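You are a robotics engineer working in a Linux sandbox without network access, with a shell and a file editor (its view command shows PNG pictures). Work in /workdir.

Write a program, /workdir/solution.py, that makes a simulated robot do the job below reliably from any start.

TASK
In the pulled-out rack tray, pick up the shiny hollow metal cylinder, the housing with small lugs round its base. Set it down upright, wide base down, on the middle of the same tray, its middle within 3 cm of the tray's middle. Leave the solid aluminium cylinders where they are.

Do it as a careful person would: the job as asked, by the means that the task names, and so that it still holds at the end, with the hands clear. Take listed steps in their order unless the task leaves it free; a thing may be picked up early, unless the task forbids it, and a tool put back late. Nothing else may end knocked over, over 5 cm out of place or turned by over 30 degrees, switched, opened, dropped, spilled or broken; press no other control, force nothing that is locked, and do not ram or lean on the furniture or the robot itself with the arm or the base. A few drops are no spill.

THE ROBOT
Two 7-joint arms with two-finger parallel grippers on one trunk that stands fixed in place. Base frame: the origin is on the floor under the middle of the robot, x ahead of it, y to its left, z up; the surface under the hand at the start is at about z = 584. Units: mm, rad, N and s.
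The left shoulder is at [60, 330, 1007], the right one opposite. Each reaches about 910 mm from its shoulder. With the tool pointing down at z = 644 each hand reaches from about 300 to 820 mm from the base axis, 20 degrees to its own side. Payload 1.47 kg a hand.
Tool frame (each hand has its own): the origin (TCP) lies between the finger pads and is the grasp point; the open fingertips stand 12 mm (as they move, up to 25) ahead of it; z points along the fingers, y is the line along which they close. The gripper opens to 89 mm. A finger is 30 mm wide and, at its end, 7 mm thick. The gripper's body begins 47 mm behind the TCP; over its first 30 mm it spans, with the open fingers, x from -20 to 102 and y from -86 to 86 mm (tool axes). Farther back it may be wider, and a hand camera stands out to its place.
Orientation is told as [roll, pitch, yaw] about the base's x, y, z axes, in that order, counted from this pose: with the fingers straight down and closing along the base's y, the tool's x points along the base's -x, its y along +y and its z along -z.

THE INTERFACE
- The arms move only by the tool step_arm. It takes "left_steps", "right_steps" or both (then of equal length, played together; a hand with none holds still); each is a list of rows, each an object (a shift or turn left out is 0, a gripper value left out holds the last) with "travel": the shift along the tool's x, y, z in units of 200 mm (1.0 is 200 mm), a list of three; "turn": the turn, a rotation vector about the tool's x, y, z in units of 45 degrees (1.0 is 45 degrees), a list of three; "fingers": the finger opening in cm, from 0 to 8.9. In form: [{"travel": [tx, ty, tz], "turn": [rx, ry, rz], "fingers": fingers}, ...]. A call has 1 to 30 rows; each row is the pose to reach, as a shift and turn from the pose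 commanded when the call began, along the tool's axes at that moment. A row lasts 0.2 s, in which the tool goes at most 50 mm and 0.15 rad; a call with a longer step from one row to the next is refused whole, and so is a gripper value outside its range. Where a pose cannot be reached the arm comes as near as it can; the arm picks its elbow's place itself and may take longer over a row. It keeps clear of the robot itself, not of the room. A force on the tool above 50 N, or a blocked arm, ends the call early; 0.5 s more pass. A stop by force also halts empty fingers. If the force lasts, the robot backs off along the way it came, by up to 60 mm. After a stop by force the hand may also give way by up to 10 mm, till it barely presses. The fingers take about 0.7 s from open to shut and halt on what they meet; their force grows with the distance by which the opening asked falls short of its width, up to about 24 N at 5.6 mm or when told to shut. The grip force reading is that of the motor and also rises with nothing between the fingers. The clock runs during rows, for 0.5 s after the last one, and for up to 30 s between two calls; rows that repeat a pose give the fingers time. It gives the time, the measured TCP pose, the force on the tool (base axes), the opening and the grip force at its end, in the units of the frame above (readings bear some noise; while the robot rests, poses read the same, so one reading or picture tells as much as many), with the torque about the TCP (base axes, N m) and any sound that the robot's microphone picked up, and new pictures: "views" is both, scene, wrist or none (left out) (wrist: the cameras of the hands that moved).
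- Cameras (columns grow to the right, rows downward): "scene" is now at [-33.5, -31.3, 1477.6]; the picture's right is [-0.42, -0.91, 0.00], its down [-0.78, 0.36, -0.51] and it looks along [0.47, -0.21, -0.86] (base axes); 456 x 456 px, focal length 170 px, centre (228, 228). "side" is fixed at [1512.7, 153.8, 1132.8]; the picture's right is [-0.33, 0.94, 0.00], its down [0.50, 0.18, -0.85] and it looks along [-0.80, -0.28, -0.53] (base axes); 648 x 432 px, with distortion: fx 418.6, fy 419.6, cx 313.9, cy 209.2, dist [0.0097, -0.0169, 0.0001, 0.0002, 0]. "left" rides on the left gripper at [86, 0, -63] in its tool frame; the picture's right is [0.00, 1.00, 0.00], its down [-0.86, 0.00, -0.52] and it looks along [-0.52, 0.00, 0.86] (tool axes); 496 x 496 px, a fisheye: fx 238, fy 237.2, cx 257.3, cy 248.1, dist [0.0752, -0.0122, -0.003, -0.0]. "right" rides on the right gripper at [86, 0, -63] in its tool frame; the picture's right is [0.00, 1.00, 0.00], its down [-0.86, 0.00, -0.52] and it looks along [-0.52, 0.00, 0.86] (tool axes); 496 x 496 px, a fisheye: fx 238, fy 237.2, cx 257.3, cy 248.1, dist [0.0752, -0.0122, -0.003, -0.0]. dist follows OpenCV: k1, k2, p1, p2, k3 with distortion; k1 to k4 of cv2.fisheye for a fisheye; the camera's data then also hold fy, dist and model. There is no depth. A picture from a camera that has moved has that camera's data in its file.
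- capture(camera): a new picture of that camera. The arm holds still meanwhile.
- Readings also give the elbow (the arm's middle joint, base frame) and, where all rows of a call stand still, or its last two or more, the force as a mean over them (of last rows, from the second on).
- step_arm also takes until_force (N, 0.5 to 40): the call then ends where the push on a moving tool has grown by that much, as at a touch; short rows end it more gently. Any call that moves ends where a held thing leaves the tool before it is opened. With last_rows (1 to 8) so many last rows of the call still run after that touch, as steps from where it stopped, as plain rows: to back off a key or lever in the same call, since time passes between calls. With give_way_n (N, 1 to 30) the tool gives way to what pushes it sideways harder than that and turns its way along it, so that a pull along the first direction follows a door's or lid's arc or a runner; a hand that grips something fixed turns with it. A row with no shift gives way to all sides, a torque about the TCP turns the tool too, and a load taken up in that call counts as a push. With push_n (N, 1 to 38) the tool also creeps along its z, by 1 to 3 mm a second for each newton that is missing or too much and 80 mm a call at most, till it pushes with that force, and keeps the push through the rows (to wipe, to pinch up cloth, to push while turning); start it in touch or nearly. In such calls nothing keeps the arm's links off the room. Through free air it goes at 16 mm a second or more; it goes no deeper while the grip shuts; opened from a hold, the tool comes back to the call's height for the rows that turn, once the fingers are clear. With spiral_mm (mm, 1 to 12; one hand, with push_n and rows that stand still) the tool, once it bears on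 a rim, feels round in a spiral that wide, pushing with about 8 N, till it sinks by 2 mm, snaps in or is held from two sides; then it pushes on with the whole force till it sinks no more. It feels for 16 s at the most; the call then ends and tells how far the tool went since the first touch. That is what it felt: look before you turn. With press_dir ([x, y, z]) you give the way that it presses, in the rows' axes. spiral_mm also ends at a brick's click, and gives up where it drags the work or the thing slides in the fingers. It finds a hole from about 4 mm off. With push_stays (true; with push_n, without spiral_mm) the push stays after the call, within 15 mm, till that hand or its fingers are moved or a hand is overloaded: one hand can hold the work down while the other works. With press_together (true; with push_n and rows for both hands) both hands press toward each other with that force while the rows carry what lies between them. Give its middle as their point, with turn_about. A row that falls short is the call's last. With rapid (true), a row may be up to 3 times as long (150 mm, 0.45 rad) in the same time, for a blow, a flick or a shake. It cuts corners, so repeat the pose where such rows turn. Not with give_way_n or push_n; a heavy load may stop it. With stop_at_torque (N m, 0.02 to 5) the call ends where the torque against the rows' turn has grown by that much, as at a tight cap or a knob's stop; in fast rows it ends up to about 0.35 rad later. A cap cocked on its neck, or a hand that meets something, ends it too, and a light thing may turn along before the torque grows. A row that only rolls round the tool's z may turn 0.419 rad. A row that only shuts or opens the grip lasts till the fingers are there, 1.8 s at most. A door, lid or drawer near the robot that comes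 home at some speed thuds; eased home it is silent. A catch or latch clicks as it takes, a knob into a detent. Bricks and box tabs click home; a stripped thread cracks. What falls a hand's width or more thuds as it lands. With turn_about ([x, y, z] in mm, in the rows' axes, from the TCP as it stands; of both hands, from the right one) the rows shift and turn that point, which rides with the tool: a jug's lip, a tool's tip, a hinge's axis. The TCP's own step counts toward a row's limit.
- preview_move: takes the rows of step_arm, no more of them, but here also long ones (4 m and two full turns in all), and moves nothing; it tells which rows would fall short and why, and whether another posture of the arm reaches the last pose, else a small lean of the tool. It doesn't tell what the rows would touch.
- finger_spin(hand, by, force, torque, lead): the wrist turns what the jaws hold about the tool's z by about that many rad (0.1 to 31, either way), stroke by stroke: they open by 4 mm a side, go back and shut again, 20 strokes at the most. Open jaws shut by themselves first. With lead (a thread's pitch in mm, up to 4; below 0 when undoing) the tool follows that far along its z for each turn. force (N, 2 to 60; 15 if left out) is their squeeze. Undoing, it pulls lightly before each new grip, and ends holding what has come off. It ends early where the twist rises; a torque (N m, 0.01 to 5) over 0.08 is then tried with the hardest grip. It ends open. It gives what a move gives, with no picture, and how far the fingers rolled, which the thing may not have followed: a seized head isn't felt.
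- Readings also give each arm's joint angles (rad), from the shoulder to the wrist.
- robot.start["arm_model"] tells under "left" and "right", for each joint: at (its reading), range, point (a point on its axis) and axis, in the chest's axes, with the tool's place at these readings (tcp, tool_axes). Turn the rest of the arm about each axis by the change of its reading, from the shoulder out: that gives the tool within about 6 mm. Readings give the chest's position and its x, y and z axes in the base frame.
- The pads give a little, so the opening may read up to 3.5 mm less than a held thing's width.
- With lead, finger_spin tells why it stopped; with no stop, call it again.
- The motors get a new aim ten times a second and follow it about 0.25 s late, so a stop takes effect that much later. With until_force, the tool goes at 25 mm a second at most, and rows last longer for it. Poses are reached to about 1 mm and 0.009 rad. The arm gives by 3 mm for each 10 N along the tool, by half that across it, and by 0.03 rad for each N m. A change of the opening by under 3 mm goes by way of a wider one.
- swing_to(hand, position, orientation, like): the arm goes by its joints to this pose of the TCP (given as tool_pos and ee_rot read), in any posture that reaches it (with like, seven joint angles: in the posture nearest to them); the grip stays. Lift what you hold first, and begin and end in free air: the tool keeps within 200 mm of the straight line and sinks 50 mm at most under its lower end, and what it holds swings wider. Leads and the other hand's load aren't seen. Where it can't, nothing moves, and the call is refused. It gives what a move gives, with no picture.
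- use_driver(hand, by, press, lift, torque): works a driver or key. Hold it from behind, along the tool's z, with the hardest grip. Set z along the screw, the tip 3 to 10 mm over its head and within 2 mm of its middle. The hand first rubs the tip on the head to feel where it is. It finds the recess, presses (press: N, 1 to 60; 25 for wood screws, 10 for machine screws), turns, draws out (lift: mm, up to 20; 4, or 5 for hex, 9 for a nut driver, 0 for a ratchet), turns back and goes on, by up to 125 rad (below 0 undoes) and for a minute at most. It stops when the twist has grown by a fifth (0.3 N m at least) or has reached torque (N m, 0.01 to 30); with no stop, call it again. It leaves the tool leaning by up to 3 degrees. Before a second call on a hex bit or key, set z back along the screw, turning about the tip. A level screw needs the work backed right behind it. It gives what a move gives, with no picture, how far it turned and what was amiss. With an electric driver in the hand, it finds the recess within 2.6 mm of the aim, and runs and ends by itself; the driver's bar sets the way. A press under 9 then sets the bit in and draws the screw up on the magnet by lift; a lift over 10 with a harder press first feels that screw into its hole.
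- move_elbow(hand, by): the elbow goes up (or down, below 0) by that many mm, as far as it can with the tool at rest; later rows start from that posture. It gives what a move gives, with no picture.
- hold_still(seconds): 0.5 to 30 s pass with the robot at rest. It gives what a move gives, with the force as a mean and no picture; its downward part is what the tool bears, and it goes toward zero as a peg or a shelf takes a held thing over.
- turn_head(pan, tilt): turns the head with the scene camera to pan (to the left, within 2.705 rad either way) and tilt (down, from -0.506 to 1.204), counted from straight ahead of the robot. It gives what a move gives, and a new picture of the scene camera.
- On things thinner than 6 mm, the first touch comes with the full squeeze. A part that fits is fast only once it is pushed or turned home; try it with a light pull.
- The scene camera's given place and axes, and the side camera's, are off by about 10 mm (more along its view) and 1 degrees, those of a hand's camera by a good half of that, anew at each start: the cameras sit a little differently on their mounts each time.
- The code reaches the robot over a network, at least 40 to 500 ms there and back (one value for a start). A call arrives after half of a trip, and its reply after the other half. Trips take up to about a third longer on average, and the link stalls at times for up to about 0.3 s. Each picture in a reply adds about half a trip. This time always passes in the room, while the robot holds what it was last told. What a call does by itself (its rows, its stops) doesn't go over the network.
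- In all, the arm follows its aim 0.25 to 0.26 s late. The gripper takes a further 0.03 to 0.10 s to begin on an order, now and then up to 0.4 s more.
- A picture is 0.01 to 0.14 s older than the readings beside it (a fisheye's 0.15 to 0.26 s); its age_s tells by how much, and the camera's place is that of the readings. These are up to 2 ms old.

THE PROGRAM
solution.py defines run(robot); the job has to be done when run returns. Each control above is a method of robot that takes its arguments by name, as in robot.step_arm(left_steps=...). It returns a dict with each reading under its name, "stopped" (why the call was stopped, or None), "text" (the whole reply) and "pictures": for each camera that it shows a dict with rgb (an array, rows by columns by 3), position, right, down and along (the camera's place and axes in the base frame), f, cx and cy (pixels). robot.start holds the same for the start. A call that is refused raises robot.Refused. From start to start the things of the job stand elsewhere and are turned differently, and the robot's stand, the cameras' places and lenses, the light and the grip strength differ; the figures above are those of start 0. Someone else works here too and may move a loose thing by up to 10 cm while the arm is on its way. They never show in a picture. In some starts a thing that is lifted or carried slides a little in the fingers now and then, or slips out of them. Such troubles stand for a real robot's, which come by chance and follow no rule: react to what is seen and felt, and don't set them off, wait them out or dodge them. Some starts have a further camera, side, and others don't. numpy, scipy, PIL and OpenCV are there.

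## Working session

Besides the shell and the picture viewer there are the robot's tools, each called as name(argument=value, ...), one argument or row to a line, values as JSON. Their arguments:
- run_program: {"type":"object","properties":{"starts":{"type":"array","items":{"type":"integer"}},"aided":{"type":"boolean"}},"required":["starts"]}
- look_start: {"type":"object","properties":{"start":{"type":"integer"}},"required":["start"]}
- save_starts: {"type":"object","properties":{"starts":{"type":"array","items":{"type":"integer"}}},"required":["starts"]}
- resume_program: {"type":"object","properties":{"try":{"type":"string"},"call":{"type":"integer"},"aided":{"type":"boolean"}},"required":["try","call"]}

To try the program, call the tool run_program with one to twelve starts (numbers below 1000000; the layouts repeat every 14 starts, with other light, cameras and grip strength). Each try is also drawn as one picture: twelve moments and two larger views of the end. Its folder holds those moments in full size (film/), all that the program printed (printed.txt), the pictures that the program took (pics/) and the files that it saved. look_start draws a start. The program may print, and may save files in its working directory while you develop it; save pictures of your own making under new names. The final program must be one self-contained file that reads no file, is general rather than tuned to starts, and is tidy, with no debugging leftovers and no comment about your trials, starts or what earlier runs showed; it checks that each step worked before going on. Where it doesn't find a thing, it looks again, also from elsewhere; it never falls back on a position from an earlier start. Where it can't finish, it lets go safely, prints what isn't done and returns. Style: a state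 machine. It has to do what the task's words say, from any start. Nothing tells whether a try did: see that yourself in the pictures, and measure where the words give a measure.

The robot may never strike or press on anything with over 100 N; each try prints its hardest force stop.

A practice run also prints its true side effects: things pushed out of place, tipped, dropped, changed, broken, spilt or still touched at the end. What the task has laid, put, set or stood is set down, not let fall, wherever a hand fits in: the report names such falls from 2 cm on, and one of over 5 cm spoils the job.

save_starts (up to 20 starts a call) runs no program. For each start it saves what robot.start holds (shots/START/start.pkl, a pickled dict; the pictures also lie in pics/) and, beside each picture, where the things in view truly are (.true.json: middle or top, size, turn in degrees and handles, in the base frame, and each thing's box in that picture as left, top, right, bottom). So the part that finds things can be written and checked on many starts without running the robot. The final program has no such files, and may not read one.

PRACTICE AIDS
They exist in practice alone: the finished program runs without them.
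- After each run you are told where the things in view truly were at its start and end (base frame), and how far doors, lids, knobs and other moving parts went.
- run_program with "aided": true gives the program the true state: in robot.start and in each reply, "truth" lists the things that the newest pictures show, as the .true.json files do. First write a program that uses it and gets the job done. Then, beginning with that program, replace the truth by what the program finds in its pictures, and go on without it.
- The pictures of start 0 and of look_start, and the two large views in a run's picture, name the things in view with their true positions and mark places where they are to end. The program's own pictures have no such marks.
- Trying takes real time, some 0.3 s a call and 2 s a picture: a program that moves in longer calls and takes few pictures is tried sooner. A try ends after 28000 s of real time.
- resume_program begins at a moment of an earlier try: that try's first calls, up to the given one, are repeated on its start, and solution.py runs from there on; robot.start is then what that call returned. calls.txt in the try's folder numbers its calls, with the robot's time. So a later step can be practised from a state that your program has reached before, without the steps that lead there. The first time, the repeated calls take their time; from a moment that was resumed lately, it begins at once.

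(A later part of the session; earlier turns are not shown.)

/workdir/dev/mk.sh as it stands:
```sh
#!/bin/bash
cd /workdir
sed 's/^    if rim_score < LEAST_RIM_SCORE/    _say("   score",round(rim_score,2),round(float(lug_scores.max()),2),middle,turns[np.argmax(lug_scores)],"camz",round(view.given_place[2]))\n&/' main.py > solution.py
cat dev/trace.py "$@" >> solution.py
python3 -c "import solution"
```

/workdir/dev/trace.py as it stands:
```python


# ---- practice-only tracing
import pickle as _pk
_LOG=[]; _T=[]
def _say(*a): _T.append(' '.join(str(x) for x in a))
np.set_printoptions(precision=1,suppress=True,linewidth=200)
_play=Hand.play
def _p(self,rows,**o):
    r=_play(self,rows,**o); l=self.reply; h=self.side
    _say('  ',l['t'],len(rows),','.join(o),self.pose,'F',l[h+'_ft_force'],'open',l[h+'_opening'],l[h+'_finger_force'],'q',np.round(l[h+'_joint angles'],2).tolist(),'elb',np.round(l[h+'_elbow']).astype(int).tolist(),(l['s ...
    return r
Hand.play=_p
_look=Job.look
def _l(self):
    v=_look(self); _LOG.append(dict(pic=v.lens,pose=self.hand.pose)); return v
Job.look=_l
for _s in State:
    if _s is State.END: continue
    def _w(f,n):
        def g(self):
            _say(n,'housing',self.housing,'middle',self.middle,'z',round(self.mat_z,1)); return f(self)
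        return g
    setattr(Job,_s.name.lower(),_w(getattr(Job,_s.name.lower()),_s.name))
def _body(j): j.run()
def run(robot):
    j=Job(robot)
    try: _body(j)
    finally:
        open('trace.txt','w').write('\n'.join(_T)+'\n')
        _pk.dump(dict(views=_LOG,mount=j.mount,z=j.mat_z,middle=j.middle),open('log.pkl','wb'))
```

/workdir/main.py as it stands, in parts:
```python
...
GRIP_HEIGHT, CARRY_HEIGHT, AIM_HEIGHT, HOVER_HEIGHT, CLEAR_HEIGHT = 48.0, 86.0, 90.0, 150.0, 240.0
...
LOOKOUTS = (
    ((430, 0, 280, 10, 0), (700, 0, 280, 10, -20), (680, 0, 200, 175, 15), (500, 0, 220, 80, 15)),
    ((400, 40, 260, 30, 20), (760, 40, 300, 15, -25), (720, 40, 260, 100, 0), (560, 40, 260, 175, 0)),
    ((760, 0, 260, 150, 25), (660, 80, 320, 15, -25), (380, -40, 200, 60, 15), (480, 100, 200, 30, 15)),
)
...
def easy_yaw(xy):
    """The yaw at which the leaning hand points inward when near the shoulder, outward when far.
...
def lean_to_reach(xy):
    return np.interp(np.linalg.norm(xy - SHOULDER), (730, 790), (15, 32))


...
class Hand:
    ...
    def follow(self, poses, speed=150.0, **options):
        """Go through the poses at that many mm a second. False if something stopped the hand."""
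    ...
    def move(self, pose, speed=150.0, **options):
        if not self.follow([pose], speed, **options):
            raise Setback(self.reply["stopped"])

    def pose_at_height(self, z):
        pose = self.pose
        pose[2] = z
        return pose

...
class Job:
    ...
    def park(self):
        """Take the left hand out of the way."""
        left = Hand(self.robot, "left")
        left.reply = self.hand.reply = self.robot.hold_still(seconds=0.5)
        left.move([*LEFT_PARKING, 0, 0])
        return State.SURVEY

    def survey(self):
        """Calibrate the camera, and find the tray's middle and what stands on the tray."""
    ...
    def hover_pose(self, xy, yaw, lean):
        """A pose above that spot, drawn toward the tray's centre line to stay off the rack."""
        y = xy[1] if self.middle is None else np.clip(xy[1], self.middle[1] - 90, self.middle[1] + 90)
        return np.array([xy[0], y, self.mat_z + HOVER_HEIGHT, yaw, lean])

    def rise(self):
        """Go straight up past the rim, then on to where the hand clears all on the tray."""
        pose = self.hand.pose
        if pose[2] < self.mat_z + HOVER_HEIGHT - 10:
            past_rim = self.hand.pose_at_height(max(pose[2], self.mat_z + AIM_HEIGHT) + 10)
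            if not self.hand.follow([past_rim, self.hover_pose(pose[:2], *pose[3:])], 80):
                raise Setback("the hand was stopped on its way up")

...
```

View /workdir/runs/005_start5/film.png

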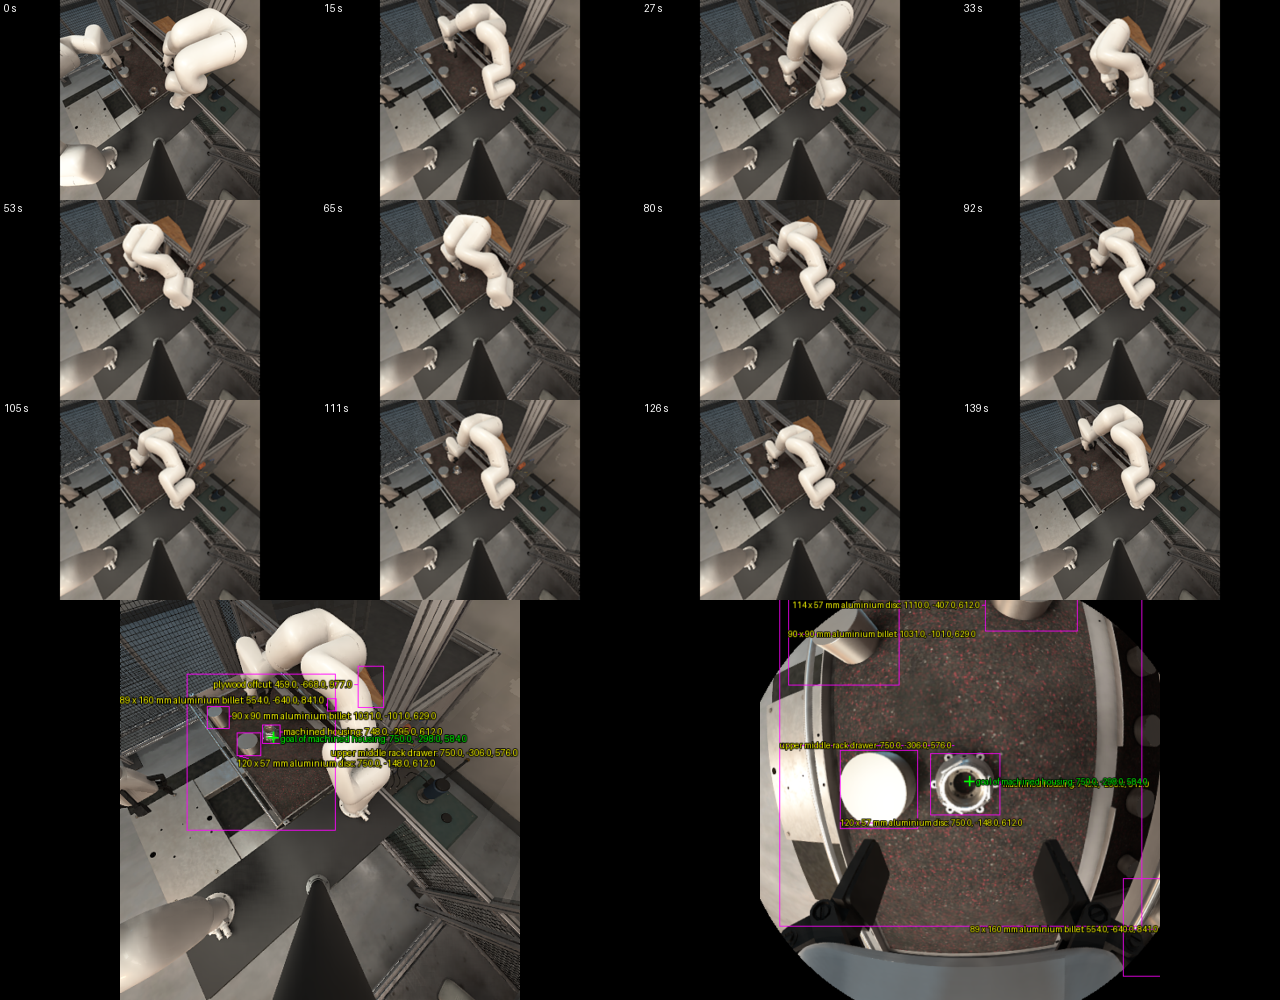

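```bash
cd /workdir; for s in 10 7 8; do echo == $s; cat runs/005_start$s/printed.txt; cut -c1-200 runs/005_start$s/trace.txt | sed 's/housing Housing.*//' | awk 'NR>12'; done
```

```text
== 10
CARRY: the housing slipped out of the fingers
CARRY: the housing slipped out of the fingers
CARRY: the housing slipped out of the fingers
Done: the housing stands upright, 1 mm from the tray's middle.
   score 0.84 0.52 [480.3 -80.3] 37.0 camz 896
AIM 
   25.1 10  [ 480.  -155.   737.1  126.8   14.9] F [-0.2, 0.0, -0.1] open 88.8 0.2 q [-1.56, -0.72, 2.12, 2.3, 0.7, 0.54, 0.98] elb [103, -115, 1211] 
   score 0.45 0.4 [480.1 -80.7] 37.0 camz 830
   27.9 10  [479.9 -80.  675.1 127.3  15.2] F [0.5, -0.4, 0.7] open 88.8 0.0 q [-1.62, -0.92, 2.3, 2.1, 0.8, 0.54, 1.08] elb [112, -78, 1156] 
   score 0.55 0.34 [479.7 -79.7] 36.5 camz 768
GRIP 
   31.4 14 until_force [480.3 -79.9 633.6 126.3  14.7] F [0.3, 0.1, -0.9] open 88.8 0.0 q [-1.71, -1.0, 2.4, 2.04, 0.85, 0.48, 1.08] elb [129, -67, 1131] 
   32.8 3  [480.1 -79.1 634.2 126.3  14.8] F [-0.5, 0.8, 3.5] open 73.3 27.8 q [-1.7, -1.0, 2.4, 2.05, 0.86, 0.48, 1.08] elb [131, -70, 1134] 
LIFT 
   35.0 8  [480.1 -80.  671.6 126.4  14.8] F [0.5, 0.7, -5.3] open 73.3 27.3 q [-1.64, -0.93, 2.31, 2.09, 0.8, 0.55, 1.1] elb [114, -77, 1155] 
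CARRY 
   39.9 21 until_force [ 555.5 -144.5  670.1  132.6   15. ] F [1.0, 0.0, 0.3] open 0.0 21.4 q [-1.9, -0.96, 2.36, 2.0, 0.82, 0.49, 0.8] elb [180, -96, 1144] stopped in row 9 (right hand): the held thi
RECOVER 
   43.2 8  [ 555.6 -154.6  737.1  132.6   14.9] F [-0.2, -1.2, -0.3] open 0.0 21.6 q [-1.79, -0.83, 2.2, 2.06, 0.73, 0.6, 0.81] elb [154, -110, 1183] 
   45.1 3  [ 555.6 -154.5  737.   132.6   14.9] F [0.2, 1.1, 0.0] open 88.9 0.1 q [-1.79, -0.83, 2.2, 2.06, 0.73, 0.6, 0.81] elb [154, -110, 1183] 
SEARCH 
   score 0.71 0.45 [ 535.5 -131.2] 37.0 camz 830
AIM 
   46.7 4  [ 535.5 -154.2  734.6  127.1   14.9] F [-0.2, 0.2, 0.4] open 88.9 0.2 q [-1.73, -0.83, 2.16, 2.11, 0.75, 0.61, 0.91] elb [139, -107, 1185] 
   score 0.63 0.49 [ 535.7 -131.2] 37.0 camz 827
   48.8 7  [ 534.1 -131.7  675.   127.1   14.9] F [-0.1, 0.1, -0.7] open 88.9 0.0 q [-1.81, -0.95, 2.31, 2.03, 0.83, 0.54, 0.93] elb [160, -86, 1147] 
   score 0.55 0.38 [ 535.9 -130.5] 36.5 camz 768
GRIP 
   52.4 14 until_force [ 536.7 -130.2  634.7  126.3   15.4] F [0.2, -0.1, 0.8] open 88.9 0.0 q [-1.86, -1.05, 2.38, 1.96, 0.88, 0.5, 0.94] elb [173, -76, 1118] 
   53.9 3  [ 537.  -129.7  635.   126.3   15.3] F [1.7, -0.3, 0.6] open 72.7 28.3 q [-1.86, -1.05, 2.38, 1.96, 0.88, 0.51, 0.94] elb [173, -75, 1118] 
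LIFT 
   56.1 8  [ 537.8 -129.9  671.   126.3   15.2] F [0.5, -0.5, -3.9] open 72.7 28.4 q [-1.82, -0.97, 2.31, 2.0, 0.81, 0.55, 0.96] elb [163, -87, 1140] 
CARRY 
   60.3 14 until_force [ 605.4 -179.6  672.5  157.4   15.5] F [0.2, -0.5, 0.3] open 0.0 22.6 q [-2.17, -0.89, 2.52, 1.96, 0.83, 0.33, 0.2] elb [231, -135, 1157] stopped in row 5 (right hand): the held
RECOVER 
   63.3 7  [ 603.2 -179.   737.   157.4   15.5] F [-0.2, 0.1, 0.7] open 0.0 22.7 q [-2.05, -0.77, 2.37, 2.02, 0.74, 0.44, 0.26] elb [198, -139, 1194] 
   65.1 3  [ 603.2 -179.   736.9  157.4   15.5] F [-0.4, -0.1, 0.1] open 88.9 0.0 q [-2.05, -0.77, 2.37, 2.02, 0.74, 0.44, 0.26] elb [198, -139, 1194] 
SEARCH 
   score 0.66 0.45 [ 586.3 -166.8] 0.0 camz 830
AIM 
   67.4 8  [ 588.2 -166.8  675.   150.1   15.2] F [0.9, 0.2, -0.3] open 88.9 0.1 q [-2.07, -0.9, 2.46, 1.98, 0.82, 0.38, 0.39] elb [209, -117, 1158] 
   score 0.65 0.34 [ 586.6 -166.5] 59.5 camz 768
GRIP 
   71.0 14 until_force [ 587.  -166.2  632.6  149.7   14.8] F [0.3, 0.0, 0.5] open 88.9 0.0 q [-2.13, -1.0, 2.54, 1.92, 0.88, 0.33, 0.36] elb [227, -116, 1128] 
   72.5 3  [ 586.7 -166.   633.1  149.5   14.8] F [0.4, 0.4, 0.7] open 73.4 27.5 q [-2.13, -1.0, 2.54, 1.92, 0.89, 0.33, 0.36] elb [227, -117, 1130] 
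LIFT 
   74.7 8  [ 586.3 -166.   671.7  149.5   14.7] F [0.1, 0.1, -4.9] open 73.4 26.2 q [-2.06, -0.92, 2.46, 1.98, 0.85, 0.39, 0.38] elb [212, -122, 1152] 
CARRY 
   80.9 11 until_force [ 694.8 -244.3  672.9  182.7   14.6] F [-0.7, 0.1, 0.8] open 0.0 22.4 q [-2.54, -0.98, 2.64, 1.66, 0.84, 0.44, -0.44] elb [294, -196, 1136] stopped in row 10 (right hand): the h
RECOVER 
   84.0 7  [ 694.9 -245.2  736.1  182.7   14.6] F [0.4, -1.1, -0.3] open 0.0 22.6 q [-2.46, -0.85, 2.54, 1.72, 0.78, 0.54, -0.4] elb [272, -195, 1167] 
   85.7 3  [ 694.6 -244.7  736.2  182.7   14.9] F [0.5, -0.9, 0.2] open 88.7 0.1 q [-2.47, -0.85, 2.54, 1.72, 0.79, 0.53, -0.4] elb [272, -199, 1168] 
SEARCH 
   score 0.67 0.44 [ 675.5 -234.9] 36.5 camz 829
AIM 
   88.1 8  [ 675.3 -234.2  674.8  186.7   14.7] F [-0.4, 0.3, 0.3] open 88.7 0.0 q [-2.53, -0.92, 2.68, 1.75, 0.87, 0.4, -0.54] elb [289, -198, 1149] 
   score 0.65 0.36 [ 675.4 -235. ] 36.5 camz 767
GRIP 
   91.6 14 until_force [ 675.4 -235.   633.7  186.2   14.7] F [0.5, 0.0, 0.2] open 88.7 0.1 q [-2.51, -1.04, 2.66, 1.68, 1.03, 0.39, -0.63] elb [298, -186, 1116] 
   93.0 3  [ 675.5 -235.4  634.1  186.1   14.9] F [-0.3, 0.0, -0.5] open 73.2 27.9 q [-2.51, -1.04, 2.66, 1.68, 1.03, 0.39, -0.64] elb [298, -188, 1116] 
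LIFT 
   95.1 8  [ 675.5 -234.2  671.5  186.2   15.1] F [0.4, -0.3, -5.0] open 73.2 27.0 q [-2.46, -0.96, 2.6, 1.74, 1.0, 0.43, -0.6] elb [283, -186, 1139] 
CARRY 
   97.2 5 until_force [ 695.1 -245.9  672.1  182.7   15.2] F [-0.4, -0.3, -4.2] open 73.2 26.5 q [-2.47, -1.01, 2.56, 1.66, 0.98, 0.48, -0.52] elb [292, -183, 1124] 
SET_DOWN 
   101.7 21 until_force [ 696.2 -245.9  634.9  182.6   14.9] F [0.7, -1.1, -2.6] open 73.2 27.2 q [-2.51, -1.1, 2.61, 1.6, 1.03, 0.45, -0.55] elb [304, -186, 1100] stopped in row 19 (right hand): the 
   103.4 6 push_n,press_dir [ 696.8 -245.7  635.   182.5   15.1] F [1.7, -1.6, 0.8] open 73.2 27.3 q [-2.51, -1.1, 2.61, 1.59, 1.04, 0.45, -0.56] elb [304, -186, 1100] 
   105.6 3  [ 695.9 -245.4  635.   182.5   15. ] F [0.0, 0.7, 0.5] open 88.9 0.1 q [-2.51, -1.1, 2.61, 1.6, 1.04, 0.45, -0.56] elb [303, -187, 1100] 
   108.2 10  [ 697.  -246.   732.5  182.7   15.1] F [-0.2, 0.6, 0.5] open 88.9 0.2 q [-2.39, -0.92, 2.43, 1.7, 0.93, 0.59, -0.48] elb [271, -178, 1154] 
CHECK 
   110.2 7  [ 696.6 -245.6  826.3  182.5   14.9] F [0.5, -0.3, 0.0] open 88.9 0.0 q [-2.31, -0.75, 2.31, 1.72, 0.78, 0.74, -0.38] elb [241, -193, 1200] 
   score 0.55 0.65 [ 696.1 -245.1] 34.0 camz 919
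== 7
Done: the housing stands upright, 3 mm from the tray's middle.
   score 0.69 0.47 [ 371.  -328.6] 9.5 camz 897
AIM 
   26.9 9  [ 368.1 -329.   734.3   39.5   14.7] F [-0.1, -0.5, -0.4] open 88.9 0.1 q [-0.15, 0.13, 0.22, 2.63, -0.32, 0.61, 2.8] elb [154, -332, 1291] 
   score 0.63 0.57 [ 372.3 -328.5] 10.0 camz 827
   29.1 7  [ 372.1 -329.1  674.6   40.    15. ] F [-0.1, 0.1, -0.5] open 88.9 0.0 q [-0.14, 0.37, 0.17, 2.57, -0.51, 0.47, 2.95] elb [212, -341, 1260] 
   score 0.62 0.35 [ 371.3 -328.2] 9.0 camz 767
GRIP 
   32.9 14 until_force [ 373.5 -328.2  632.4   39.3   15.3] F [-0.3, 0.3, -0.1] open 88.9 0.1 q [0.18, 0.52, -0.12, 2.53, -0.31, 0.32, 2.84] elb [249, -303, 1235] 
   34.3 3  [ 373.7 -327.9  633.5   39.    15.2] F [0.1, 2.0, 3.6] open 73.5 27.4 q [0.18, 0.52, -0.11, 2.54, -0.31, 0.32, 2.84] elb [249, -304, 1234] 
LIFT 
   36.5 8  [ 373.5 -328.8  669.    38.9   15.2] F [-0.6, 0.0, -5.6] open 73.1 26.7 q [0.23, 0.39, -0.15, 2.58, -0.24, 0.41, 2.77] elb [218, -300, 1260] 
CARRY 
   45.8 19 until_force [ 578.9 -310.3  670.8  103.6   15.1] F [0.1, -0.4, -4.5] open 73.1 26.4 q [0.13, 0.68, -0.03, 2.01, -0.55, 0.48, 1.93] elb [282, -301, 1202] 
   53.6 18 until_force [ 746.7 -294.5  671.5  178.2   15.4] F [0.0, -0.3, -5.1] open 73.1 26.4 q [-0.26, 1.06, 0.39, 1.44, -0.7, 0.5, 0.52] elb [337, -384, 1110] 
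SET_DOWN 
   57.9 21 until_force [ 748.8 -293.4  635.9  178.3   15.5] F [-0.7, -0.1, -1.7] open 73.1 25.7 q [-0.24, 1.15, 0.37, 1.38, -0.75, 0.47, 0.55] elb [348, -379, 1085] stopped in row 18 (right hand): the
   59.7 6 push_n,press_dir [ 748.6 -293.1  635.6  178.3   15.6] F [-0.3, 2.0, 1.8] open 73.1 26.2 q [-0.24, 1.15, 0.37, 1.38, -0.75, 0.47, 0.55] elb [344, -378, 1081] 
   61.9 3  [ 747.6 -293.5  635.   178.5   15.4] F [-0.8, 0.5, -0.6] open 88.7 0.0 q [-0.23, 1.15, 0.36, 1.38, -0.75, 0.47, 0.55] elb [345, -379, 1083] 
   64.5 10  [ 747.9 -293.7  732.1  178.1   15.7] F [0.9, -0.3, -0.1] open 88.7 0.0 q [-0.31, 0.93, 0.46, 1.5, -0.66, 0.57, 0.48] elb [318, -386, 1142] 
CHECK 
   66.5 7  [ 749.4 -296.3  826.2  178.2   15.4] F [-0.2, 0.1, 0.6] open 88.7 0.0 q [-0.37, 0.78, 0.56, 1.49, -0.59, 0.75, 0.42] elb [294, -388, 1183] 
   score 0.63 0.65 [ 750.4 -294.3] 27.5 camz 920
== 8
Done: the housing stands upright, 3 mm from the tray's middle.
   score 0.71 0.46 [ 521.9 -250.2] 44.0 camz 898
AIM 
   24.6 7  [ 522.5 -249.9  734.3   73.9   15.7] F [-0.1, -0.4, 0.2] open 88.9 0.1 q [-1.82, -0.98, 2.0, 2.05, 0.82, 0.95, 1.58] elb [172, -95, 1152] 
   score 0.59 0.57 [ 521.2 -249.5] 43.5 camz 828
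   26.8 7  [ 523.2 -247.1  674.9   73.8   15.9] F [-0.8, 0.0, 0.8] open 88.9 0.0 q [-1.89, -1.09, 2.13, 2.01, 0.93, 0.86, 1.57] elb [188, -86, 1120] 
   score 0.71 0.43 [ 451.5 -282.7] 45.5 camz 769
   29.0 7  [ 522.  -247.6  734.3   73.4   15.9] F [0.0, 0.0, -0.5] open 88.9 0.0 q [-1.81, -0.99, 2.0, 2.05, 0.82, 0.95, 1.6] elb [168, -91, 1152] 
   32.0 12  [ 451.  -282.7  735.4   15.6   15.9] F [0.6, 0.7, 0.9] open 88.9 0.0 q [-1.81, -0.99, 1.88, 2.18, 0.97, 1.2, 2.32] elb [171, -95, 1154] 
   score 0.48 0.55 [ 451.2 -283.4] 45.0 camz 829
   34.2 7  [ 452.5 -282.4  674.    15.2   16. ] F [0.6, 0.2, 0.1] open 88.9 0.1 q [-1.9, -1.09, 2.03, 2.14, 1.1, 1.12, 2.29] elb [191, -89, 1120] 
   score 0.56 0.34 [ 451.8 -282.8] 45.5 camz 768
GRIP 
   37.9 14 until_force [ 451.8 -283.5  633.4   15.2   15.9] F [-0.8, 0.2, -0.7] open 88.9 0.0 q [-1.96, -1.16, 2.12, 2.1, 1.18, 1.07, 2.27] elb [206, -89, 1095] 
   39.3 3  [ 452.1 -283.6  633.6   15.1   16. ] F [-1.0, 0.1, 0.3] open 74.0 27.9 q [-1.96, -1.16, 2.12, 2.1, 1.17, 1.07, 2.27] elb [209, -85, 1098] 
LIFT 
   41.5 8  [ 451.2 -284.   670.6   15.1   15.9] F [-0.9, 0.2, -4.9] open 73.5 27.6 q [-1.9, -1.1, 2.04, 2.14, 1.11, 1.12, 2.29] elb [193, -86, 1120] 
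CARRY 
   48.6 19 until_force [ 601.8 -290.   670.1  112.    15.4] F [-0.5, 0.0, -4.7] open 73.5 27.9 q [-2.12, -1.08, 2.25, 1.91, 0.94, 0.62, 0.82] elb [238, -116, 1116] 
   57.4 18 until_force [ 793.6 -295.9  672.4  177.5   15.9] F [0.1, -0.3, -4.5] open 73.5 27.9 q [-2.72, -1.27, 2.53, 1.13, 0.83, 0.68, -0.29] elb [339, -238, 1052] 
SET_DOWN 
   61.7 21 until_force [ 793.1 -297.7  634.   177.6   16. ] F [0.1, -0.1, -2.7] open 73.5 26.9 q [-2.74, -1.36, 2.55, 1.06, 0.86, 0.65, -0.3] elb [346, -239, 1027] stopped in row 18 (right hand): the 
   63.5 6 push_n,press_dir [ 793.1 -297.7  634.   177.5   15.7] F [1.6, -2.0, 3.4] open 73.5 27.4 q [-2.74, -1.36, 2.55, 1.06, 0.86, 0.65, -0.29] elb [342, -244, 1025] 
   65.3 3  [ 792.8 -297.5  634.   177.6   15.7] F [-0.2, -0.5, 0.4] open 88.7 0.0 q [-2.74, -1.36, 2.55, 1.06, 0.86, 0.66, -0.29] elb [342, -244, 1025] 
   67.9 10  [ 791.6 -297.6  733.5  177.8   15.8] F [1.0, -1.0, 0.0] open 88.7 0.0 q [-2.66, -1.16, 2.45, 1.2, 0.83, 0.77, -0.29] elb [326, -229, 1088] 
CHECK 
   69.9 7  [ 792.  -298.4  825.   177.6   15.7] F [0.6, 1.0, 0.2] open 88.7 0.0 q [-2.64, -1.0, 2.4, 1.21, 0.75, 0.9, -0.26] elb [312, -235, 1132] 
   score 0.53 0.63 [ 790.7 -297.3] 28.5 camz 918
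```

```bash
cd /workdir; for s in 3 5 10; do echo == $s; cut -c1-220 runs/004_start$s/printed.txt | head -60; done
```

```text
== 3
go 1.8 [479.2, 229.7, 900.5] [-0.002, 0.0, -0.002] F [0.0, 0.0, -0.2] T [-0.02, 0.0, 0.0] open 88.9 0.0 q [-0.087, -0.047, 0.319, 2.293, 0.023, 0.892, -2.925] elb [98.8, 320.5, 1301.7] None
go 3.6 [419.7, -297.4, 874.1] [0.0, 0.0, 0.0] F [0.1, 0.0, -0.8] T [0.01, 0.01, -0.01] open 88.7 0.0 q [-1.218, -0.723, 1.244, 2.51, 0.796, 1.07, 2.615] elb [45.3, -143.6, 1236.1] None
TRUTH v1 [('machined', [340.0, -204.0, 612.0], -111.0, 0)]
go 6.1 [670.6, -298.4, 874.1] [0.002, -0.345, -0.001] F [0.2, 0.2, -0.1] T [-0.02, 0.0, 0.04] open 88.7 0.1 q [-2.084, -0.777, 1.965, 1.883, 1.045, 0.775, 2.55] elb [209.3, -161.5, 1199.4] None
TRUTH v2 [('machined', [340.0, -204.0, 612.0], -111.0, 0), ('120 x 57', [734.0, -104.0, 612.0], -175.0, 0)]
go 9.6 [600.6, -298.8, 833.4] [-0.005, 0.002, 1.569] F [0.9, -0.1, 0.1] T [-0.01, -0.02, 0.0] open 88.7 0.1 q [-2.236, -0.637, 2.168, 1.892, 0.644, 0.956, 1.204] elb [215.6, -202.8, 1225.6] None
TRUTH v3 [('machined', [340.0, -204.0, 612.0], -111.0, 0), ('120 x 57', [734.0, -104.0, 612.0], -175.0, 0)]
go 13.1 [548.5, -297.4, 783.8] [0.002, 0.0, 3.122] F [-0.2, -0.5, -0.8] T [0.02, -0.01, -0.02] open 88.7 0.2 q [-2.405, -0.456, 2.461, 2.145, 0.45, 0.684, -0.232] elb [204.8, -243.7, 1252.2] None
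TRUTH v4 [('machined', [340.0, -204.0, 612.0], -111.0, 0), ('120 x 57', [734.0, -104.0, 612.0], -175.0, 0)]
go 15.4 [339.2, -207.0, 742.0] [-0.003, 0.0, 2.782] F [0.2, 0.5, -0.1] T [-0.03, -0.04, 0.0] open 88.7 0.0 q [-1.82, -0.056, 2.274, 2.834, 0.166, 0.272, 0.654] elb [111.7, -290.3, 1301.3] None
TRUTH v5 [('machined', [340.0, -204.0, 612.0], -111.0, 0), ('120 x 57', [734.0, -104.0, 612.0], -175.0, 0)]
go 17.3 [340.9, -203.2, 677.9] [-0.002, -0.003, 2.775] F [-0.3, -0.8, -0.2] T [-0.04, -0.01, -0.05] open 88.7 0.0 q [-2.166, -0.396, 2.812, 2.688, 1.042, 0.15, -0.002] elb [163.1, -208.4, 1257.6] None
TRUTH v6 [('machined', [340.0, -204.0, 612.0], -111.0, 0), ('120 x 57', [734.0, -104.0, 612.0], -175.0, 0)]
go 18.6 [339.7, -203.4, 677.4] [0.004, 0.001, 2.773] F [-0.5, 0.3, 0.1] T [-0.03, -0.03, 0.02] open 88.7 0.1 q [-2.159, -0.401, 2.813, 2.69, 1.045, 0.143, 0.005] elb [162.3, -207.8, 1255.2] None
go 21.1 [339.6, -203.0, 640.8] [0.002, 0.001, 2.773] F [-0.6, -0.1, -0.1] T [0.0, 0.0, 0.03] open 88.7 0.1 q [-2.051, -0.602, 2.754, 2.56, 1.496, 0.213, -0.36] elb [171.2, -156.4, 1218.3] None
TRUTH v7 [('machined', [340.0, -204.0, 612.0], -111.0, 0), ('120 x 57', [734.0, -104.0, 612.0], -175.0, 0)]
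grip 22.8 [339.1, -203.0, 641.0] [0.002, 0.001, 2.775] F [-0.6, -0.3, -0.5] T [-0.21, 0.07, -0.01] open 74.9 27.8 q [-2.051, -0.6, 2.756, 2.562, 1.499, 0.213, -0.365] elb [171.2, -156.4, 1218.3] None
TRUTH v8 [('machined', [340.0, -203.0, 612.0], -111.0, 0), ('120 x 57', [734.0, -104.0, 612.0], -175.0, 0)]
go 25.2 [341.2, -204.7, 682.0] [0.0, 0.002, 2.775] F [-0.1, -0.1, -0.2] T [0.02, 0.01, 0.0] open 0.0 22.3 q [-1.861, -0.452, 2.532, 2.667, 1.222, 0.269, -0.122] elb [139.8, -179.7, 1249.5] stopped in row 7 (right hand): 
TRUTH v9 [('machined', [341.0, -204.0, 612.0], -111.0, 0), ('120 x 57', [734.0, -104.0, 612.0], -175.0, 0)]
go 27.3 [340.7, -298.4, 682.3] [-0.002, 0.002, 3.138] F [0.1, 0.5, 0.2] T [0.01, 0.02, 0.0] open 0.0 22.6 q [-2.128, -0.421, 2.531, 2.73, 1.335, 0.244, -0.878] elb [172.0, -211.9, 1256.8] None
TRUTH v10 [('machined', [341.0, -204.0, 612.0], -111.0, 0), ('120 x 57', [734.0, -104.0, 612.0], -175.0, 0)]
go 32.0 [698.8, -295.9, 681.1] [-0.001, -0.002, -3.138] F [-0.1, 0.4, 0.5] T [0.02, 0.0, -0.01] open 0.0 22.7 q [-2.588, -1.166, 2.414, 1.351, 0.855, 0.949, -0.379] elb [322.6, -211.7, 1087.2] None
TRUTH v11 [('machined', [341.0, -204.0, 612.0], -111.0, 0), ('120 x 57', [734.0, -104.0, 612.0], -175.0, 0)]
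go 35.5 [700.8, -298.4, 634.6] [-0.001, -0.002, -3.138] F [-0.5, 0.8, 0.0] T [0.0, 0.02, 0.01] open 0.0 22.5 q [-2.637, -1.262, 2.468, 1.283, 0.869, 0.894, -0.377] elb [331.5, -217.2, 1055.4] None
grip 37.2 [700.8, -298.5, 634.7] [-0.001, -0.002, -3.138] F [-0.5, 0.7, 0.4] T [-0.01, 0.01, -0.02] open 88.8 0.0 q [-2.637, -1.26, 2.468, 1.285, 0.869, 0.894, -0.377] elb [331.5, -217.2, 1055.4] None
go 39.4 [700.1, -297.3, 741.7] [-0.002, 0.002, 3.136] F [-0.1, 0.2, 0.2] T [0.03, -0.01, -0.01] open 88.8 0.1 q [-2.566, -1.047, 2.375, 1.388, 0.784, 1.019, -0.347] elb [310.1, -212.0, 1122.5] None
TRUTH v12 [('machined', [341.0, -204.0, 612.0], -111.0, 0), ('120 x 57', [734.0, -104.0, 612.0], -175.0, 0)]
                                                                                                                                                                                                                            
== 5
go 2.2 [480.4, 229.9, 900.3] [-0.002, -0.002, -0.002] F [-0.2, -0.6, -0.2] T [0.02, 0.01, 0.0] open 88.9 0.1 q [0.236, -0.04, -0.003, 2.292, 0.003, 0.89, -2.913] elb [99.0, 319.1, 1302.6] None
go 4.3 [470.0, -298.2, 874.2] [0.0, 0.0, -0.002] F [0.0, -0.7, -1.1] T [0.0, -0.01, -0.02] open 88.8 0.0 q [-1.112, -0.159, 1.178, 2.393, 0.202, 0.819, 3.067] elb [93.1, -284.1, 1300.3] None
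TRUTH v1 [('machined', [333.0, -270.0, 612.0], 99.0, 0), ('120 x 57', [750.0, -148.0, 612.0], -175.0, 0)]
go 6.7 [720.6, -297.4, 873.3] [0.005, -0.346, -0.002] F [0.3, 1.0, 0.4] T [-0.02, -0.02, 0.0] open 88.8 0.0 q [-2.409, -0.709, 2.313, 1.684, 0.761, 0.696, 2.735] elb [247.8, -213.6, 1206.4] None
TRUTH v2 [('machined', [333.0, -270.0, 612.0], 99.0, 0), ('120 x 57', [750.0, -148.0, 612.0], -175.0, 0)]
go 10.2 [649.7, -297.8, 835.3] [-0.004, 0.005, 1.571] F [0.8, 0.6, 1.0] T [-0.02, -0.02, 0.02] open 88.8 0.0 q [-2.573, -0.639, 2.515, 1.676, 0.431, 0.965, 1.358] elb [254.1, -244.6, 1218.4] None
TRUTH v3 [('machined', [333.0, -270.0, 612.0], 99.0, 0), ('120 x 57', [750.0, -148.0, 612.0], -175.0, 0)]
go 13.6 [599.9, -298.2, 782.7] [-0.002, 0.002, 3.126] F [0.3, 0.1, -0.1] T [-0.01, -0.01, -0.01] open 88.8 0.0 q [-2.543, -0.578, 2.557, 1.932, 0.454, 0.763, -0.23] elb [238.0, -241.5, 1226.3] None
TRUTH v4 [('machined', [333.0, -270.0, 612.0], 99.0, 0), ('120 x 57', [750.0, -148.0, 612.0], -175.0, 0)]
go 16.0 [331.9, -270.4, 743.4] [0.005, 0.134, -2.985] F [0.4, 0.2, 0.8] T [0.0, 0.01, -0.01] open 88.8 0.2 q [-2.22, 0.061, 2.262, 2.997, -0.623, 0.061, 0.503] elb [99.3, -341.0, 1299.7] None
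TRUTH v5 [('machined', [333.0, -270.0, 612.0], 99.0, 0)]
go 16.8 [331.7, -270.2, 743.4] [0.005, 0.134, -2.985] F [0.6, -0.1, -0.3] T [-0.01, -0.01, 0.02] open 88.8 0.0 q [-2.222, 0.061, 2.265, 2.997, -0.627, 0.063, 0.508] elb [100.4, -341.4, 1303.4] stopped in row 1 (right han
TRUTH v6 [('machined', [333.0, -270.0, 612.0], 99.0, 0)]
go 19.4 [333.0, -270.4, 677.1] [-0.002, 0.136, -2.985] F [-1.1, -0.7, -0.4] T [-0.01, 0.0, 0.02] open 88.8 0.0 q [-2.543, -0.424, 2.609, 2.904, -0.686, -0.346, 0.635] elb [210.9, -258.1, 1257.4] None
go 22.0 [332.9, -269.1, 641.9] [0.005, 0.141, -2.985] F [-0.1, 0.3, -0.2] T [0.01, 0.06, -0.02] open 88.8 0.0 q [-2.501, -0.648, 2.635, 2.847, -0.599, -0.513, 0.646] elb [244.5, -222.2, 1213.9] None
TRUTH v7 [('machined', [333.0, -270.0, 612.0], 99.0, 0), ('120 x 57', [750.0, -148.0, 612.0], -175.0, 0)]
grip 23.4 [332.4, -269.2, 642.2] [0.003, 0.141, -2.985] F [-0.8, -0.5, 7.8] T [0.14, 0.04, 0.11] open 75.1 20.5 q [-2.503, -0.646, 2.635, 2.848, -0.602, -0.513, 0.646] elb [244.5, -222.2, 1213.9] None
TRUTH v8 [('machined', [332.0, -269.0, 612.0], 99.0, 0), ('120 x 57', [750.0, -148.0, 612.0], -175.0, 0)]
go 25.2 [333.7, -271.2, 681.7] [0.003, 0.141, -2.985] F [-0.6, 0.5, -3.7] T [-0.01, -0.04, -0.02] open 74.8 19.5 q [-2.519, -0.401, 2.581, 2.911, -0.698, -0.333, 0.644] elb [203.7, -262.0, 1259.6] None
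TRUTH v9 [('machined', [334.0, -271.0, 651.0], 99.0, 0), ('120 x 57', [750.0, -148.0, 612.0], -175.0, 0)]
go 26.6 [332.7, -297.4, 682.1] [-0.005, 0.141, -3.138] F [0.2, 0.6, -3.5] T [-0.03, 0.0, -0.02] open 74.8 19.2 q [-2.587, -0.403, 2.56, 2.93, -0.686, -0.349, 0.695] elb [208.9, -270.7, 1258.0] None
TRUTH v10 [('machined', [332.0, -297.0, 651.0], 90.0, 0), ('120 x 57', [750.0, -148.0, 612.0], -175.0, 0)]
go 28.5 [333.8, -297.0, 683.7] [-0.003, 0.143, 3.142] F [-0.4, -0.1, 0.2] T [0.04, 0.0, 0.0] open 0.1 15.6 q [-2.002, -0.969, 1.979, 2.773, -1.253, -0.878, 1.468] elb [211.8, -119.4, 1155.6] stopped in row 1 (right hand)
TRUTH v11 [('machined', [335.0, -294.0, 612.0], 89.0, 0), ('120 x 57', [750.0, -148.0, 612.0], -175.0, 0)]
Traceback (most recent call last):
  File "solution.py", line 67, in run
    go([T[0],T[1],635],R,4,until_force=5)
    ~~^^^^^^^^^^^^^^^^^^^^^^^^^^^^^^^^^^^
  File "solution.py", line 42, in go
    a.last=robot.step_arm(right_steps=rows,**kw); a.show('go')
           ~~~~~~~~~~~~~~^^^^^^^^^^^^^^^^^^^^^^^
Refused: the rows must be a list of 1 to 30 entries
== 10
go 2.5 [482.6, 229.6, 900.4] [0.0, 0.0, 0.0] F [-0.5, 0.9, -0.1] T [-0.02, 0.02, 0.0] open 88.7 0.1 q [-0.407, -0.04, 0.635, 2.281, 0.031, 0.894, -2.932] elb [100.0, 313.5, 1302.5] None
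go 4.1 [421.2, -248.8, 874.9] [0.0, -0.002, 0.0] F [0.0, -0.8, 0.5] T [-0.02, 0.0, -0.02] open 88.8 0.1 q [-1.159, -0.782, 1.292, 2.473, 0.852, 1.117, 2.705] elb [28.2, -130.3, 1224.8] None
TRUTH v1 [('machined', [482.0, -81.0, 612.0], -23.0, 0)]
go 6.5 [667.6, -246.2, 870.6] [0.001, -0.346, 0.0] F [0.6, 0.0, -0.7] T [-0.01, -0.02, 0.04] open 88.8 0.0 q [-1.96, -0.869, 1.899, 1.866, 1.112, 0.826, 2.62] elb [193.6, -131.6, 1184.3] None
TRUTH v2 [('machined', [482.0, -81.0, 612.0], -23.0, 0), ('120 x 57', [806.0, -54.0, 612.0], -175.0, 0)]
go 10.0 [600.7, -248.9, 835.7] [0.0, 0.0, 1.571] F [-0.4, 0.5, 0.3] T [0.02, 0.05, -0.02] open 88.8 0.1 q [-2.11, -0.705, 2.098, 1.854, 0.719, 1.018, 1.253] elb [206.9, -173.0, 1215.3] None
TRUTH v3 [('machined', [482.0, -81.0, 612.0], -23.0, 0), ('120 x 57', [806.0, -54.0, 612.0], -175.0, 0)]
go 13.5 [551.2, -248.5, 784.5] [-0.002, 0.0, 3.125] F [-0.3, 0.1, -0.7] T [-0.01, 0.01, 0.01] open 88.8 0.1 q [-2.258, -0.503, 2.402, 2.108, 0.518, 0.717, -0.182] elb [195.7, -217.1, 1246.7] None
TRUTH v4 [('machined', [482.0, -81.0, 612.0], -23.0, 0), ('120 x 57', [806.0, -54.0, 612.0], -175.0, 0)]
go 15.6 [480.4, -81.5, 740.7] [0.002, -0.004, -3.017] F [1.2, 0.4, 0.1] T [-0.01, 0.0, 0.03] open 88.8 0.1 q [-1.993, -0.559, 2.536, 2.14, 0.557, 0.606, 0.019] elb [168.5, -165.7, 1232.7] None
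TRUTH v5 [('machined', [482.0, -81.0, 612.0], -23.0, 0), ('120 x 57', [806.0, -54.0, 612.0], -175.0, 0)]
go 17.4 [481.8, -81.0, 676.3] [0.002, 0.005, -3.026] F [0.0, 0.3, 0.0] T [0.01, -0.01, 0.0] open 88.8 0.2 q [-2.096, -0.714, 2.674, 2.096, 0.682, 0.478, -0.059] elb [196.2, -146.1, 1196.6] None
TRUTH v6 [('machined', [433.0, -71.0, 612.0], -20.0, 0), ('120 x 57', [806.0, -54.0, 612.0], -175.0, 0)]
go 19.1 [434.7, -71.7, 678.1] [-0.003, 0.0, -2.964] F [0.6, -0.9, 0.4] T [-0.01, 0.01, 0.02] open 88.8 0.0 q [-2.016, -0.639, 2.69, 2.225, 0.709, 0.419, -0.089] elb [173.7, -144.9, 1214.1] None
go 21.6 [433.4, -70.2, 641.9] [-0.003, 0.0, -2.964] F [0.6, 0.6, 0.9] T [-0.01, -0.01, -0.01] open 88.8 0.0 q [-2.072, -0.74, 2.768, 2.18, 0.792, 0.358, -0.15] elb [187.6, -133.6, 1191.1] None
TRUTH v7 [('machined', [433.0, -71.0, 612.0], -20.0, 0), ('120 x 57', [806.0, -54.0, 612.0], -175.0, 0)]
grip 23.1 [433.6, -70.9, 642.3] [-0.001, 0.0, -2.965] F [0.9, -2.4, 2.3] T [-0.04, -0.08, 0.09] open 74.1 27.4 q [-2.068, -0.738, 2.763, 2.18, 0.791, 0.36, -0.145] elb [190.7, -135.3, 1190.2] None
TRUTH v8 [('machined', [433.0, -71.0, 612.0], -21.0, 0), ('120 x 57', [806.0, -54.0, 612.0], -175.0, 0)]
go 25.0 [432.1, -69.8, 682.2] [-0.001, 0.0, -2.965] F [-0.1, -0.5, -4.9] T [-0.01, 0.01, 0.01] open 73.3 25.2 q [-2.002, -0.625, 2.681, 2.234, 0.695, 0.422, -0.07] elb [168.7, -149.3, 1215.1] None
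TRUTH v9 [('machined', [432.0, -70.0, 650.0], -23.0, 1), ('120 x 57', [806.0, -54.0, 612.0], -175.0, 0)]
go 27.8 [434.2, -248.3, 681.3] [0.003, -0.003, 3.134] F [-0.4, -0.1, -4.4] T [0.01, -0.01, 0.0] open 72.0 27.8 q [-2.293, -0.518, 2.649, 2.468, 0.846, 0.314, -0.403] elb [200.3, -207.1, 1239.6] None
TRUTH v10 [('machined', [434.0, -248.0, 645.0], -34.0, 0), ('120 x 57', [806.0, -54.0, 612.0], -175.0, 0)]
go 31.6 [696.4, -246.5, 683.0] [0.005, -0.002, -3.142] F [0.1, 0.6, 0.3] T [0.0, 0.0, -0.01] open 0.0 22.4 q [-2.601, -1.103, 2.562, 1.354, 0.675, 0.885, -0.218] elb [316.4, -209.6, 1098.4] stopped in row 16 (right hand)
TRUTH v11 [('machined', [614.0, -247.0, 612.0], -33.0, 0), ('120 x 57', [806.0, -54.0, 612.0], -175.0, 0)]
go 35.2 [700.0, -247.9, 635.4] [-0.002, 0.002, -3.142] F [-0.3, -0.2, -0.8] T [0.01, 0.03, 0.0] open 0.0 22.6 q [-2.613, -1.232, 2.553, 1.276, 0.766, 0.857, -0.251] elb [325.4, -212.1, 1063.6] None
grip 37.2 [700.0, -247.9, 635.4] [-0.002, 0.002, -3.142] F [0.3, 0.6, -0.4] T [0.03, 0.0, 0.01] open 88.9 0.1 q [-2.613, -1.232, 2.553, 1.276, 0.766, 0.857, -0.251] elb [325.4, -212.1, 1063.6] None
go 39.4 [700.8, -248.7, 740.4] [0.003, 0.0, 3.142] F [0.5, 0.9, -0.5] T [-0.05, -0.01, -0.05] open 88.9 0.1 q [-2.536, -1.038, 2.438, 1.36, 0.716, 1.005, -0.239] elb [306.8, -201.1, 1120.9] None
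TRUTH v12 [('machined', [614.0, -247.0, 612.0], -33.0, 0), ('120 x 57', [806.0, -54.0, 612.0], -175.0, 0)]
                                                                                                                                                                                                                            
```

```bash
cd /workdir; ls dev; cat > dev/x_kin.py <<'EOF'


def _body(j):
    j.park(); j.survey()
    h=j.hand
    _say('LOOKOUT ROUNDS')
    for lo in itertools.chain(*LOOKOUTS[1:], LOOKOUTS[0]):
        x, aside, height, yaw, lean = lo
        try: h.move([x, j.middle[1] + aside, j.mat_z + height, yaw, lean])
        except Exception as e: _say('!!!!',lo,e); print(lo,e)
    lean=lean_to_reach(j.goal)
    for r in (510,545,575,605):
        for dy in (35,):
            xy=np.array([60+r,j.middle[1]]); yaw=easy_yaw(xy)+dy
            _say('TEST',r,dy,yaw)
            try:
                h.move(j.hover_pose(xy,yaw,lean))
                h.move([*xy,j.mat_z+GRIP_HEIGHT,yaw,lean],80)
                h.move(h.pose_at_height(j.mat_z+CARRY_HEIGHT),40)
                start=h.pose
                way=np.linspace(start[:2],j.goal,21)
                yaws=np.array([easy_yaw(p) for p in way]); yaws+=np.linspace(start[3]-yaws[0],0,len(way))
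                h.follow([[*p,j.mat_z+CARRY_HEIGHT,y,start[4]] for p,y in zip(way,yaws)][1:],100,until_force=8)
                j.rise()
            except Exception as e: _say('!!!!',e); print(r,dy,e)
EOF
dev/mk.sh dev/x_kin.py
```

```text
cal004.pkl
cam.py
lib0.py
mk.sh
t1.py
t2.py
t3.py
t4.py
t5.py
t6.py
trace.py
vis1.py
```

run_program(
  starts=[5,7,3],
)

```text
start 5: the program ran to its end; ended at 107 s after 41 calls; force stops 0; side effects: none; picture: runs/006_start5/film.png
truly, at the start (base frame, mm): machined housing middle [333.0, -270.0, 612.0], turned 99.0 degrees; upper middle rack tray top [750.0, -298.0, 584.0], turned 180.0 degrees; 89 x 160 mm aluminium billet middle [554.0, -640.0, 841.0], turned -160.0 degrees; plywood offcut middle [459.0, -668.0, 977.0], turned 180.0 degrees; 120 x 57 mm aluminium disc middle [750.0, -148.0, 612.0], turned -175.0 degrees
truly, at the end (base frame, mm): machined housing middle [333.0, -270.0, 612.0], turned 99.0 degrees; upper middle rack tray top [750.0, -298.0, 584.0], turned 180.0 degrees; upper middle rack drawer middle [750.0, -306.0, 576.0], slid to 527.0 (shut 0.0, open 527.0); 120 x 57 mm aluminium disc middle [750.0, -148.0, 612.0], turned -175.0 degrees; upper middle drawer runner middle [750.0, -604.0, 563.0], slid to 263.5 (shut 0.0, open 266.0); 89 x 160 mm aluminium billet middle [554.0, -640.0, 841.0], turned -160.0 degrees; 90 x 90 mm aluminium billet middle [1031.0, -101.0, 629.0], turned -140.0 degrees; plywood offcut middle [459.0, -668.0, 977.0], turned 180.0 degrees
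truly, parts that move: upper middle rack drawer slides from 0 (shut) to 527 (open) mm: 527 at the start, 527 to 527 on the way, 527 at the end; upper middle drawer runner slides from 0 (shut) to 266 (open) mm: 263.5 at the start, 263.5 to 263.5 on the way, 263.5 at the end
605 35 stopped in row 3 (right hand): the arm was blocked (forearm on something outside); the commanded pose is now the measured one

start 7: the program ran to its end; ended at 109 s after 41 calls; force stops 0; side effects: none; picture: runs/006_start7/film.png
truly, at the start (base frame, mm): machined housing middle [371.0, -329.0, 612.0], turned 10.0 degrees; upper middle rack tray top [750.0, -298.0, 584.0], turned 180.0 degrees; 120 x 57 mm aluminium disc middle [650.0, -104.0, 612.0], turned -175.0 degrees; 89 x 160 mm aluminium billet middle [554.0, -640.0, 841.0], turned -160.0 degrees; plywood offcut middle [459.0, -668.0, 977.0], turned 180.0 degrees; upper middle rack drawer middle [750.0, -306.0, 576.0], slid to 527.0 (shut 0.0, open 527.0)
truly, at the end (base frame, mm): machined housing middle [371.0, -329.0, 612.0], turned 10.0 degrees; upper middle rack tray top [750.0, -298.0, 584.0], turned 180.0 degrees; upper middle rack drawer middle [750.0, -306.0, 576.0], slid to 527.0 (shut 0.0, open 527.0); 120 x 57 mm aluminium disc middle [650.0, -104.0, 612.0], turned -175.0 degrees; 114 x 57 mm aluminium disc middle [1010.0, -363.0, 612.0], turned -70.0 degrees; upper middle drawer runner middle [750.0, -604.0, 563.0], slid to 263.5 (shut 0.0, open 266.0); 89 x 160 mm aluminium billet middle [554.0, -640.0, 841.0], turned -160.0 degrees; 90 x 90 mm aluminium billet middle [1031.0, -101.0, 629.0], turned -140.0 degrees
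truly, parts that move: upper middle rack drawer slides from 0 (shut) to 527 (open) mm: 527 at the start, 527 to 527 on the way, 527 at the end; upper middle drawer runner slides from 0 (shut) to 266 (open) mm: 263.5 at the start, 263.5 to 263.5 on the way, 263.5 at the end
605 35 stopped in row 3 (right hand): the arm was blocked (forearm on something outside); the commanded pose is now the measured one

start 3: the program ran to its end; ended at 121 s after 45 calls; force stops 0; side effects: none; picture: runs/006_start3/film.png
truly, at the start (base frame, mm): machined housing middle [340.0, -204.0, 612.0], turned -111.0 degrees; upper middle rack tray top [700.0, -298.0, 584.0], turned 180.0 degrees; plywood offcut middle [409.0, -668.0, 977.0], turned 180.0 degrees; 89 x 160 mm aluminium billet middle [504.0, -640.0, 841.0], turned -160.0 degrees; 120 x 57 mm aluminium disc middle [734.0, -104.0, 612.0], turned -175.0 degrees
truly, at the end (base frame, mm): machined housing middle [340.0, -204.0, 612.0], turned -111.0 degrees; upper middle rack tray top [700.0, -298.0, 584.0], turned 180.0 degrees; upper middle rack drawer middle [700.0, -306.0, 576.0], slid to 527.0 (shut 0.0, open 527.0); 120 x 57 mm aluminium disc middle [734.0, -104.0, 612.0], turned -175.0 degrees; upper middle drawer runner middle [700.0, -604.0, 563.0], slid to 263.5 (shut 0.0, open 266.0); 90 x 90 mm aluminium billet middle [981.0, -101.0, 629.0], turned -140.0 degrees; 89 x 160 mm aluminium billet middle [504.0, -640.0, 841.0], turned -160.0 degrees; 114 x 57 mm aluminium disc middle [1094.0, -363.0, 612.0], turned -70.0 degrees
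truly, parts that move: upper middle rack drawer slides from 0 (shut) to 527 (open) mm: 527 at the start, 527 to 527 on the way, 527 at the end; upper middle drawer runner slides from 0 (shut) to 266 (open) mm: 263.5 at the start, 263.5 to 263.5 on the way, 263.5 at the end
```

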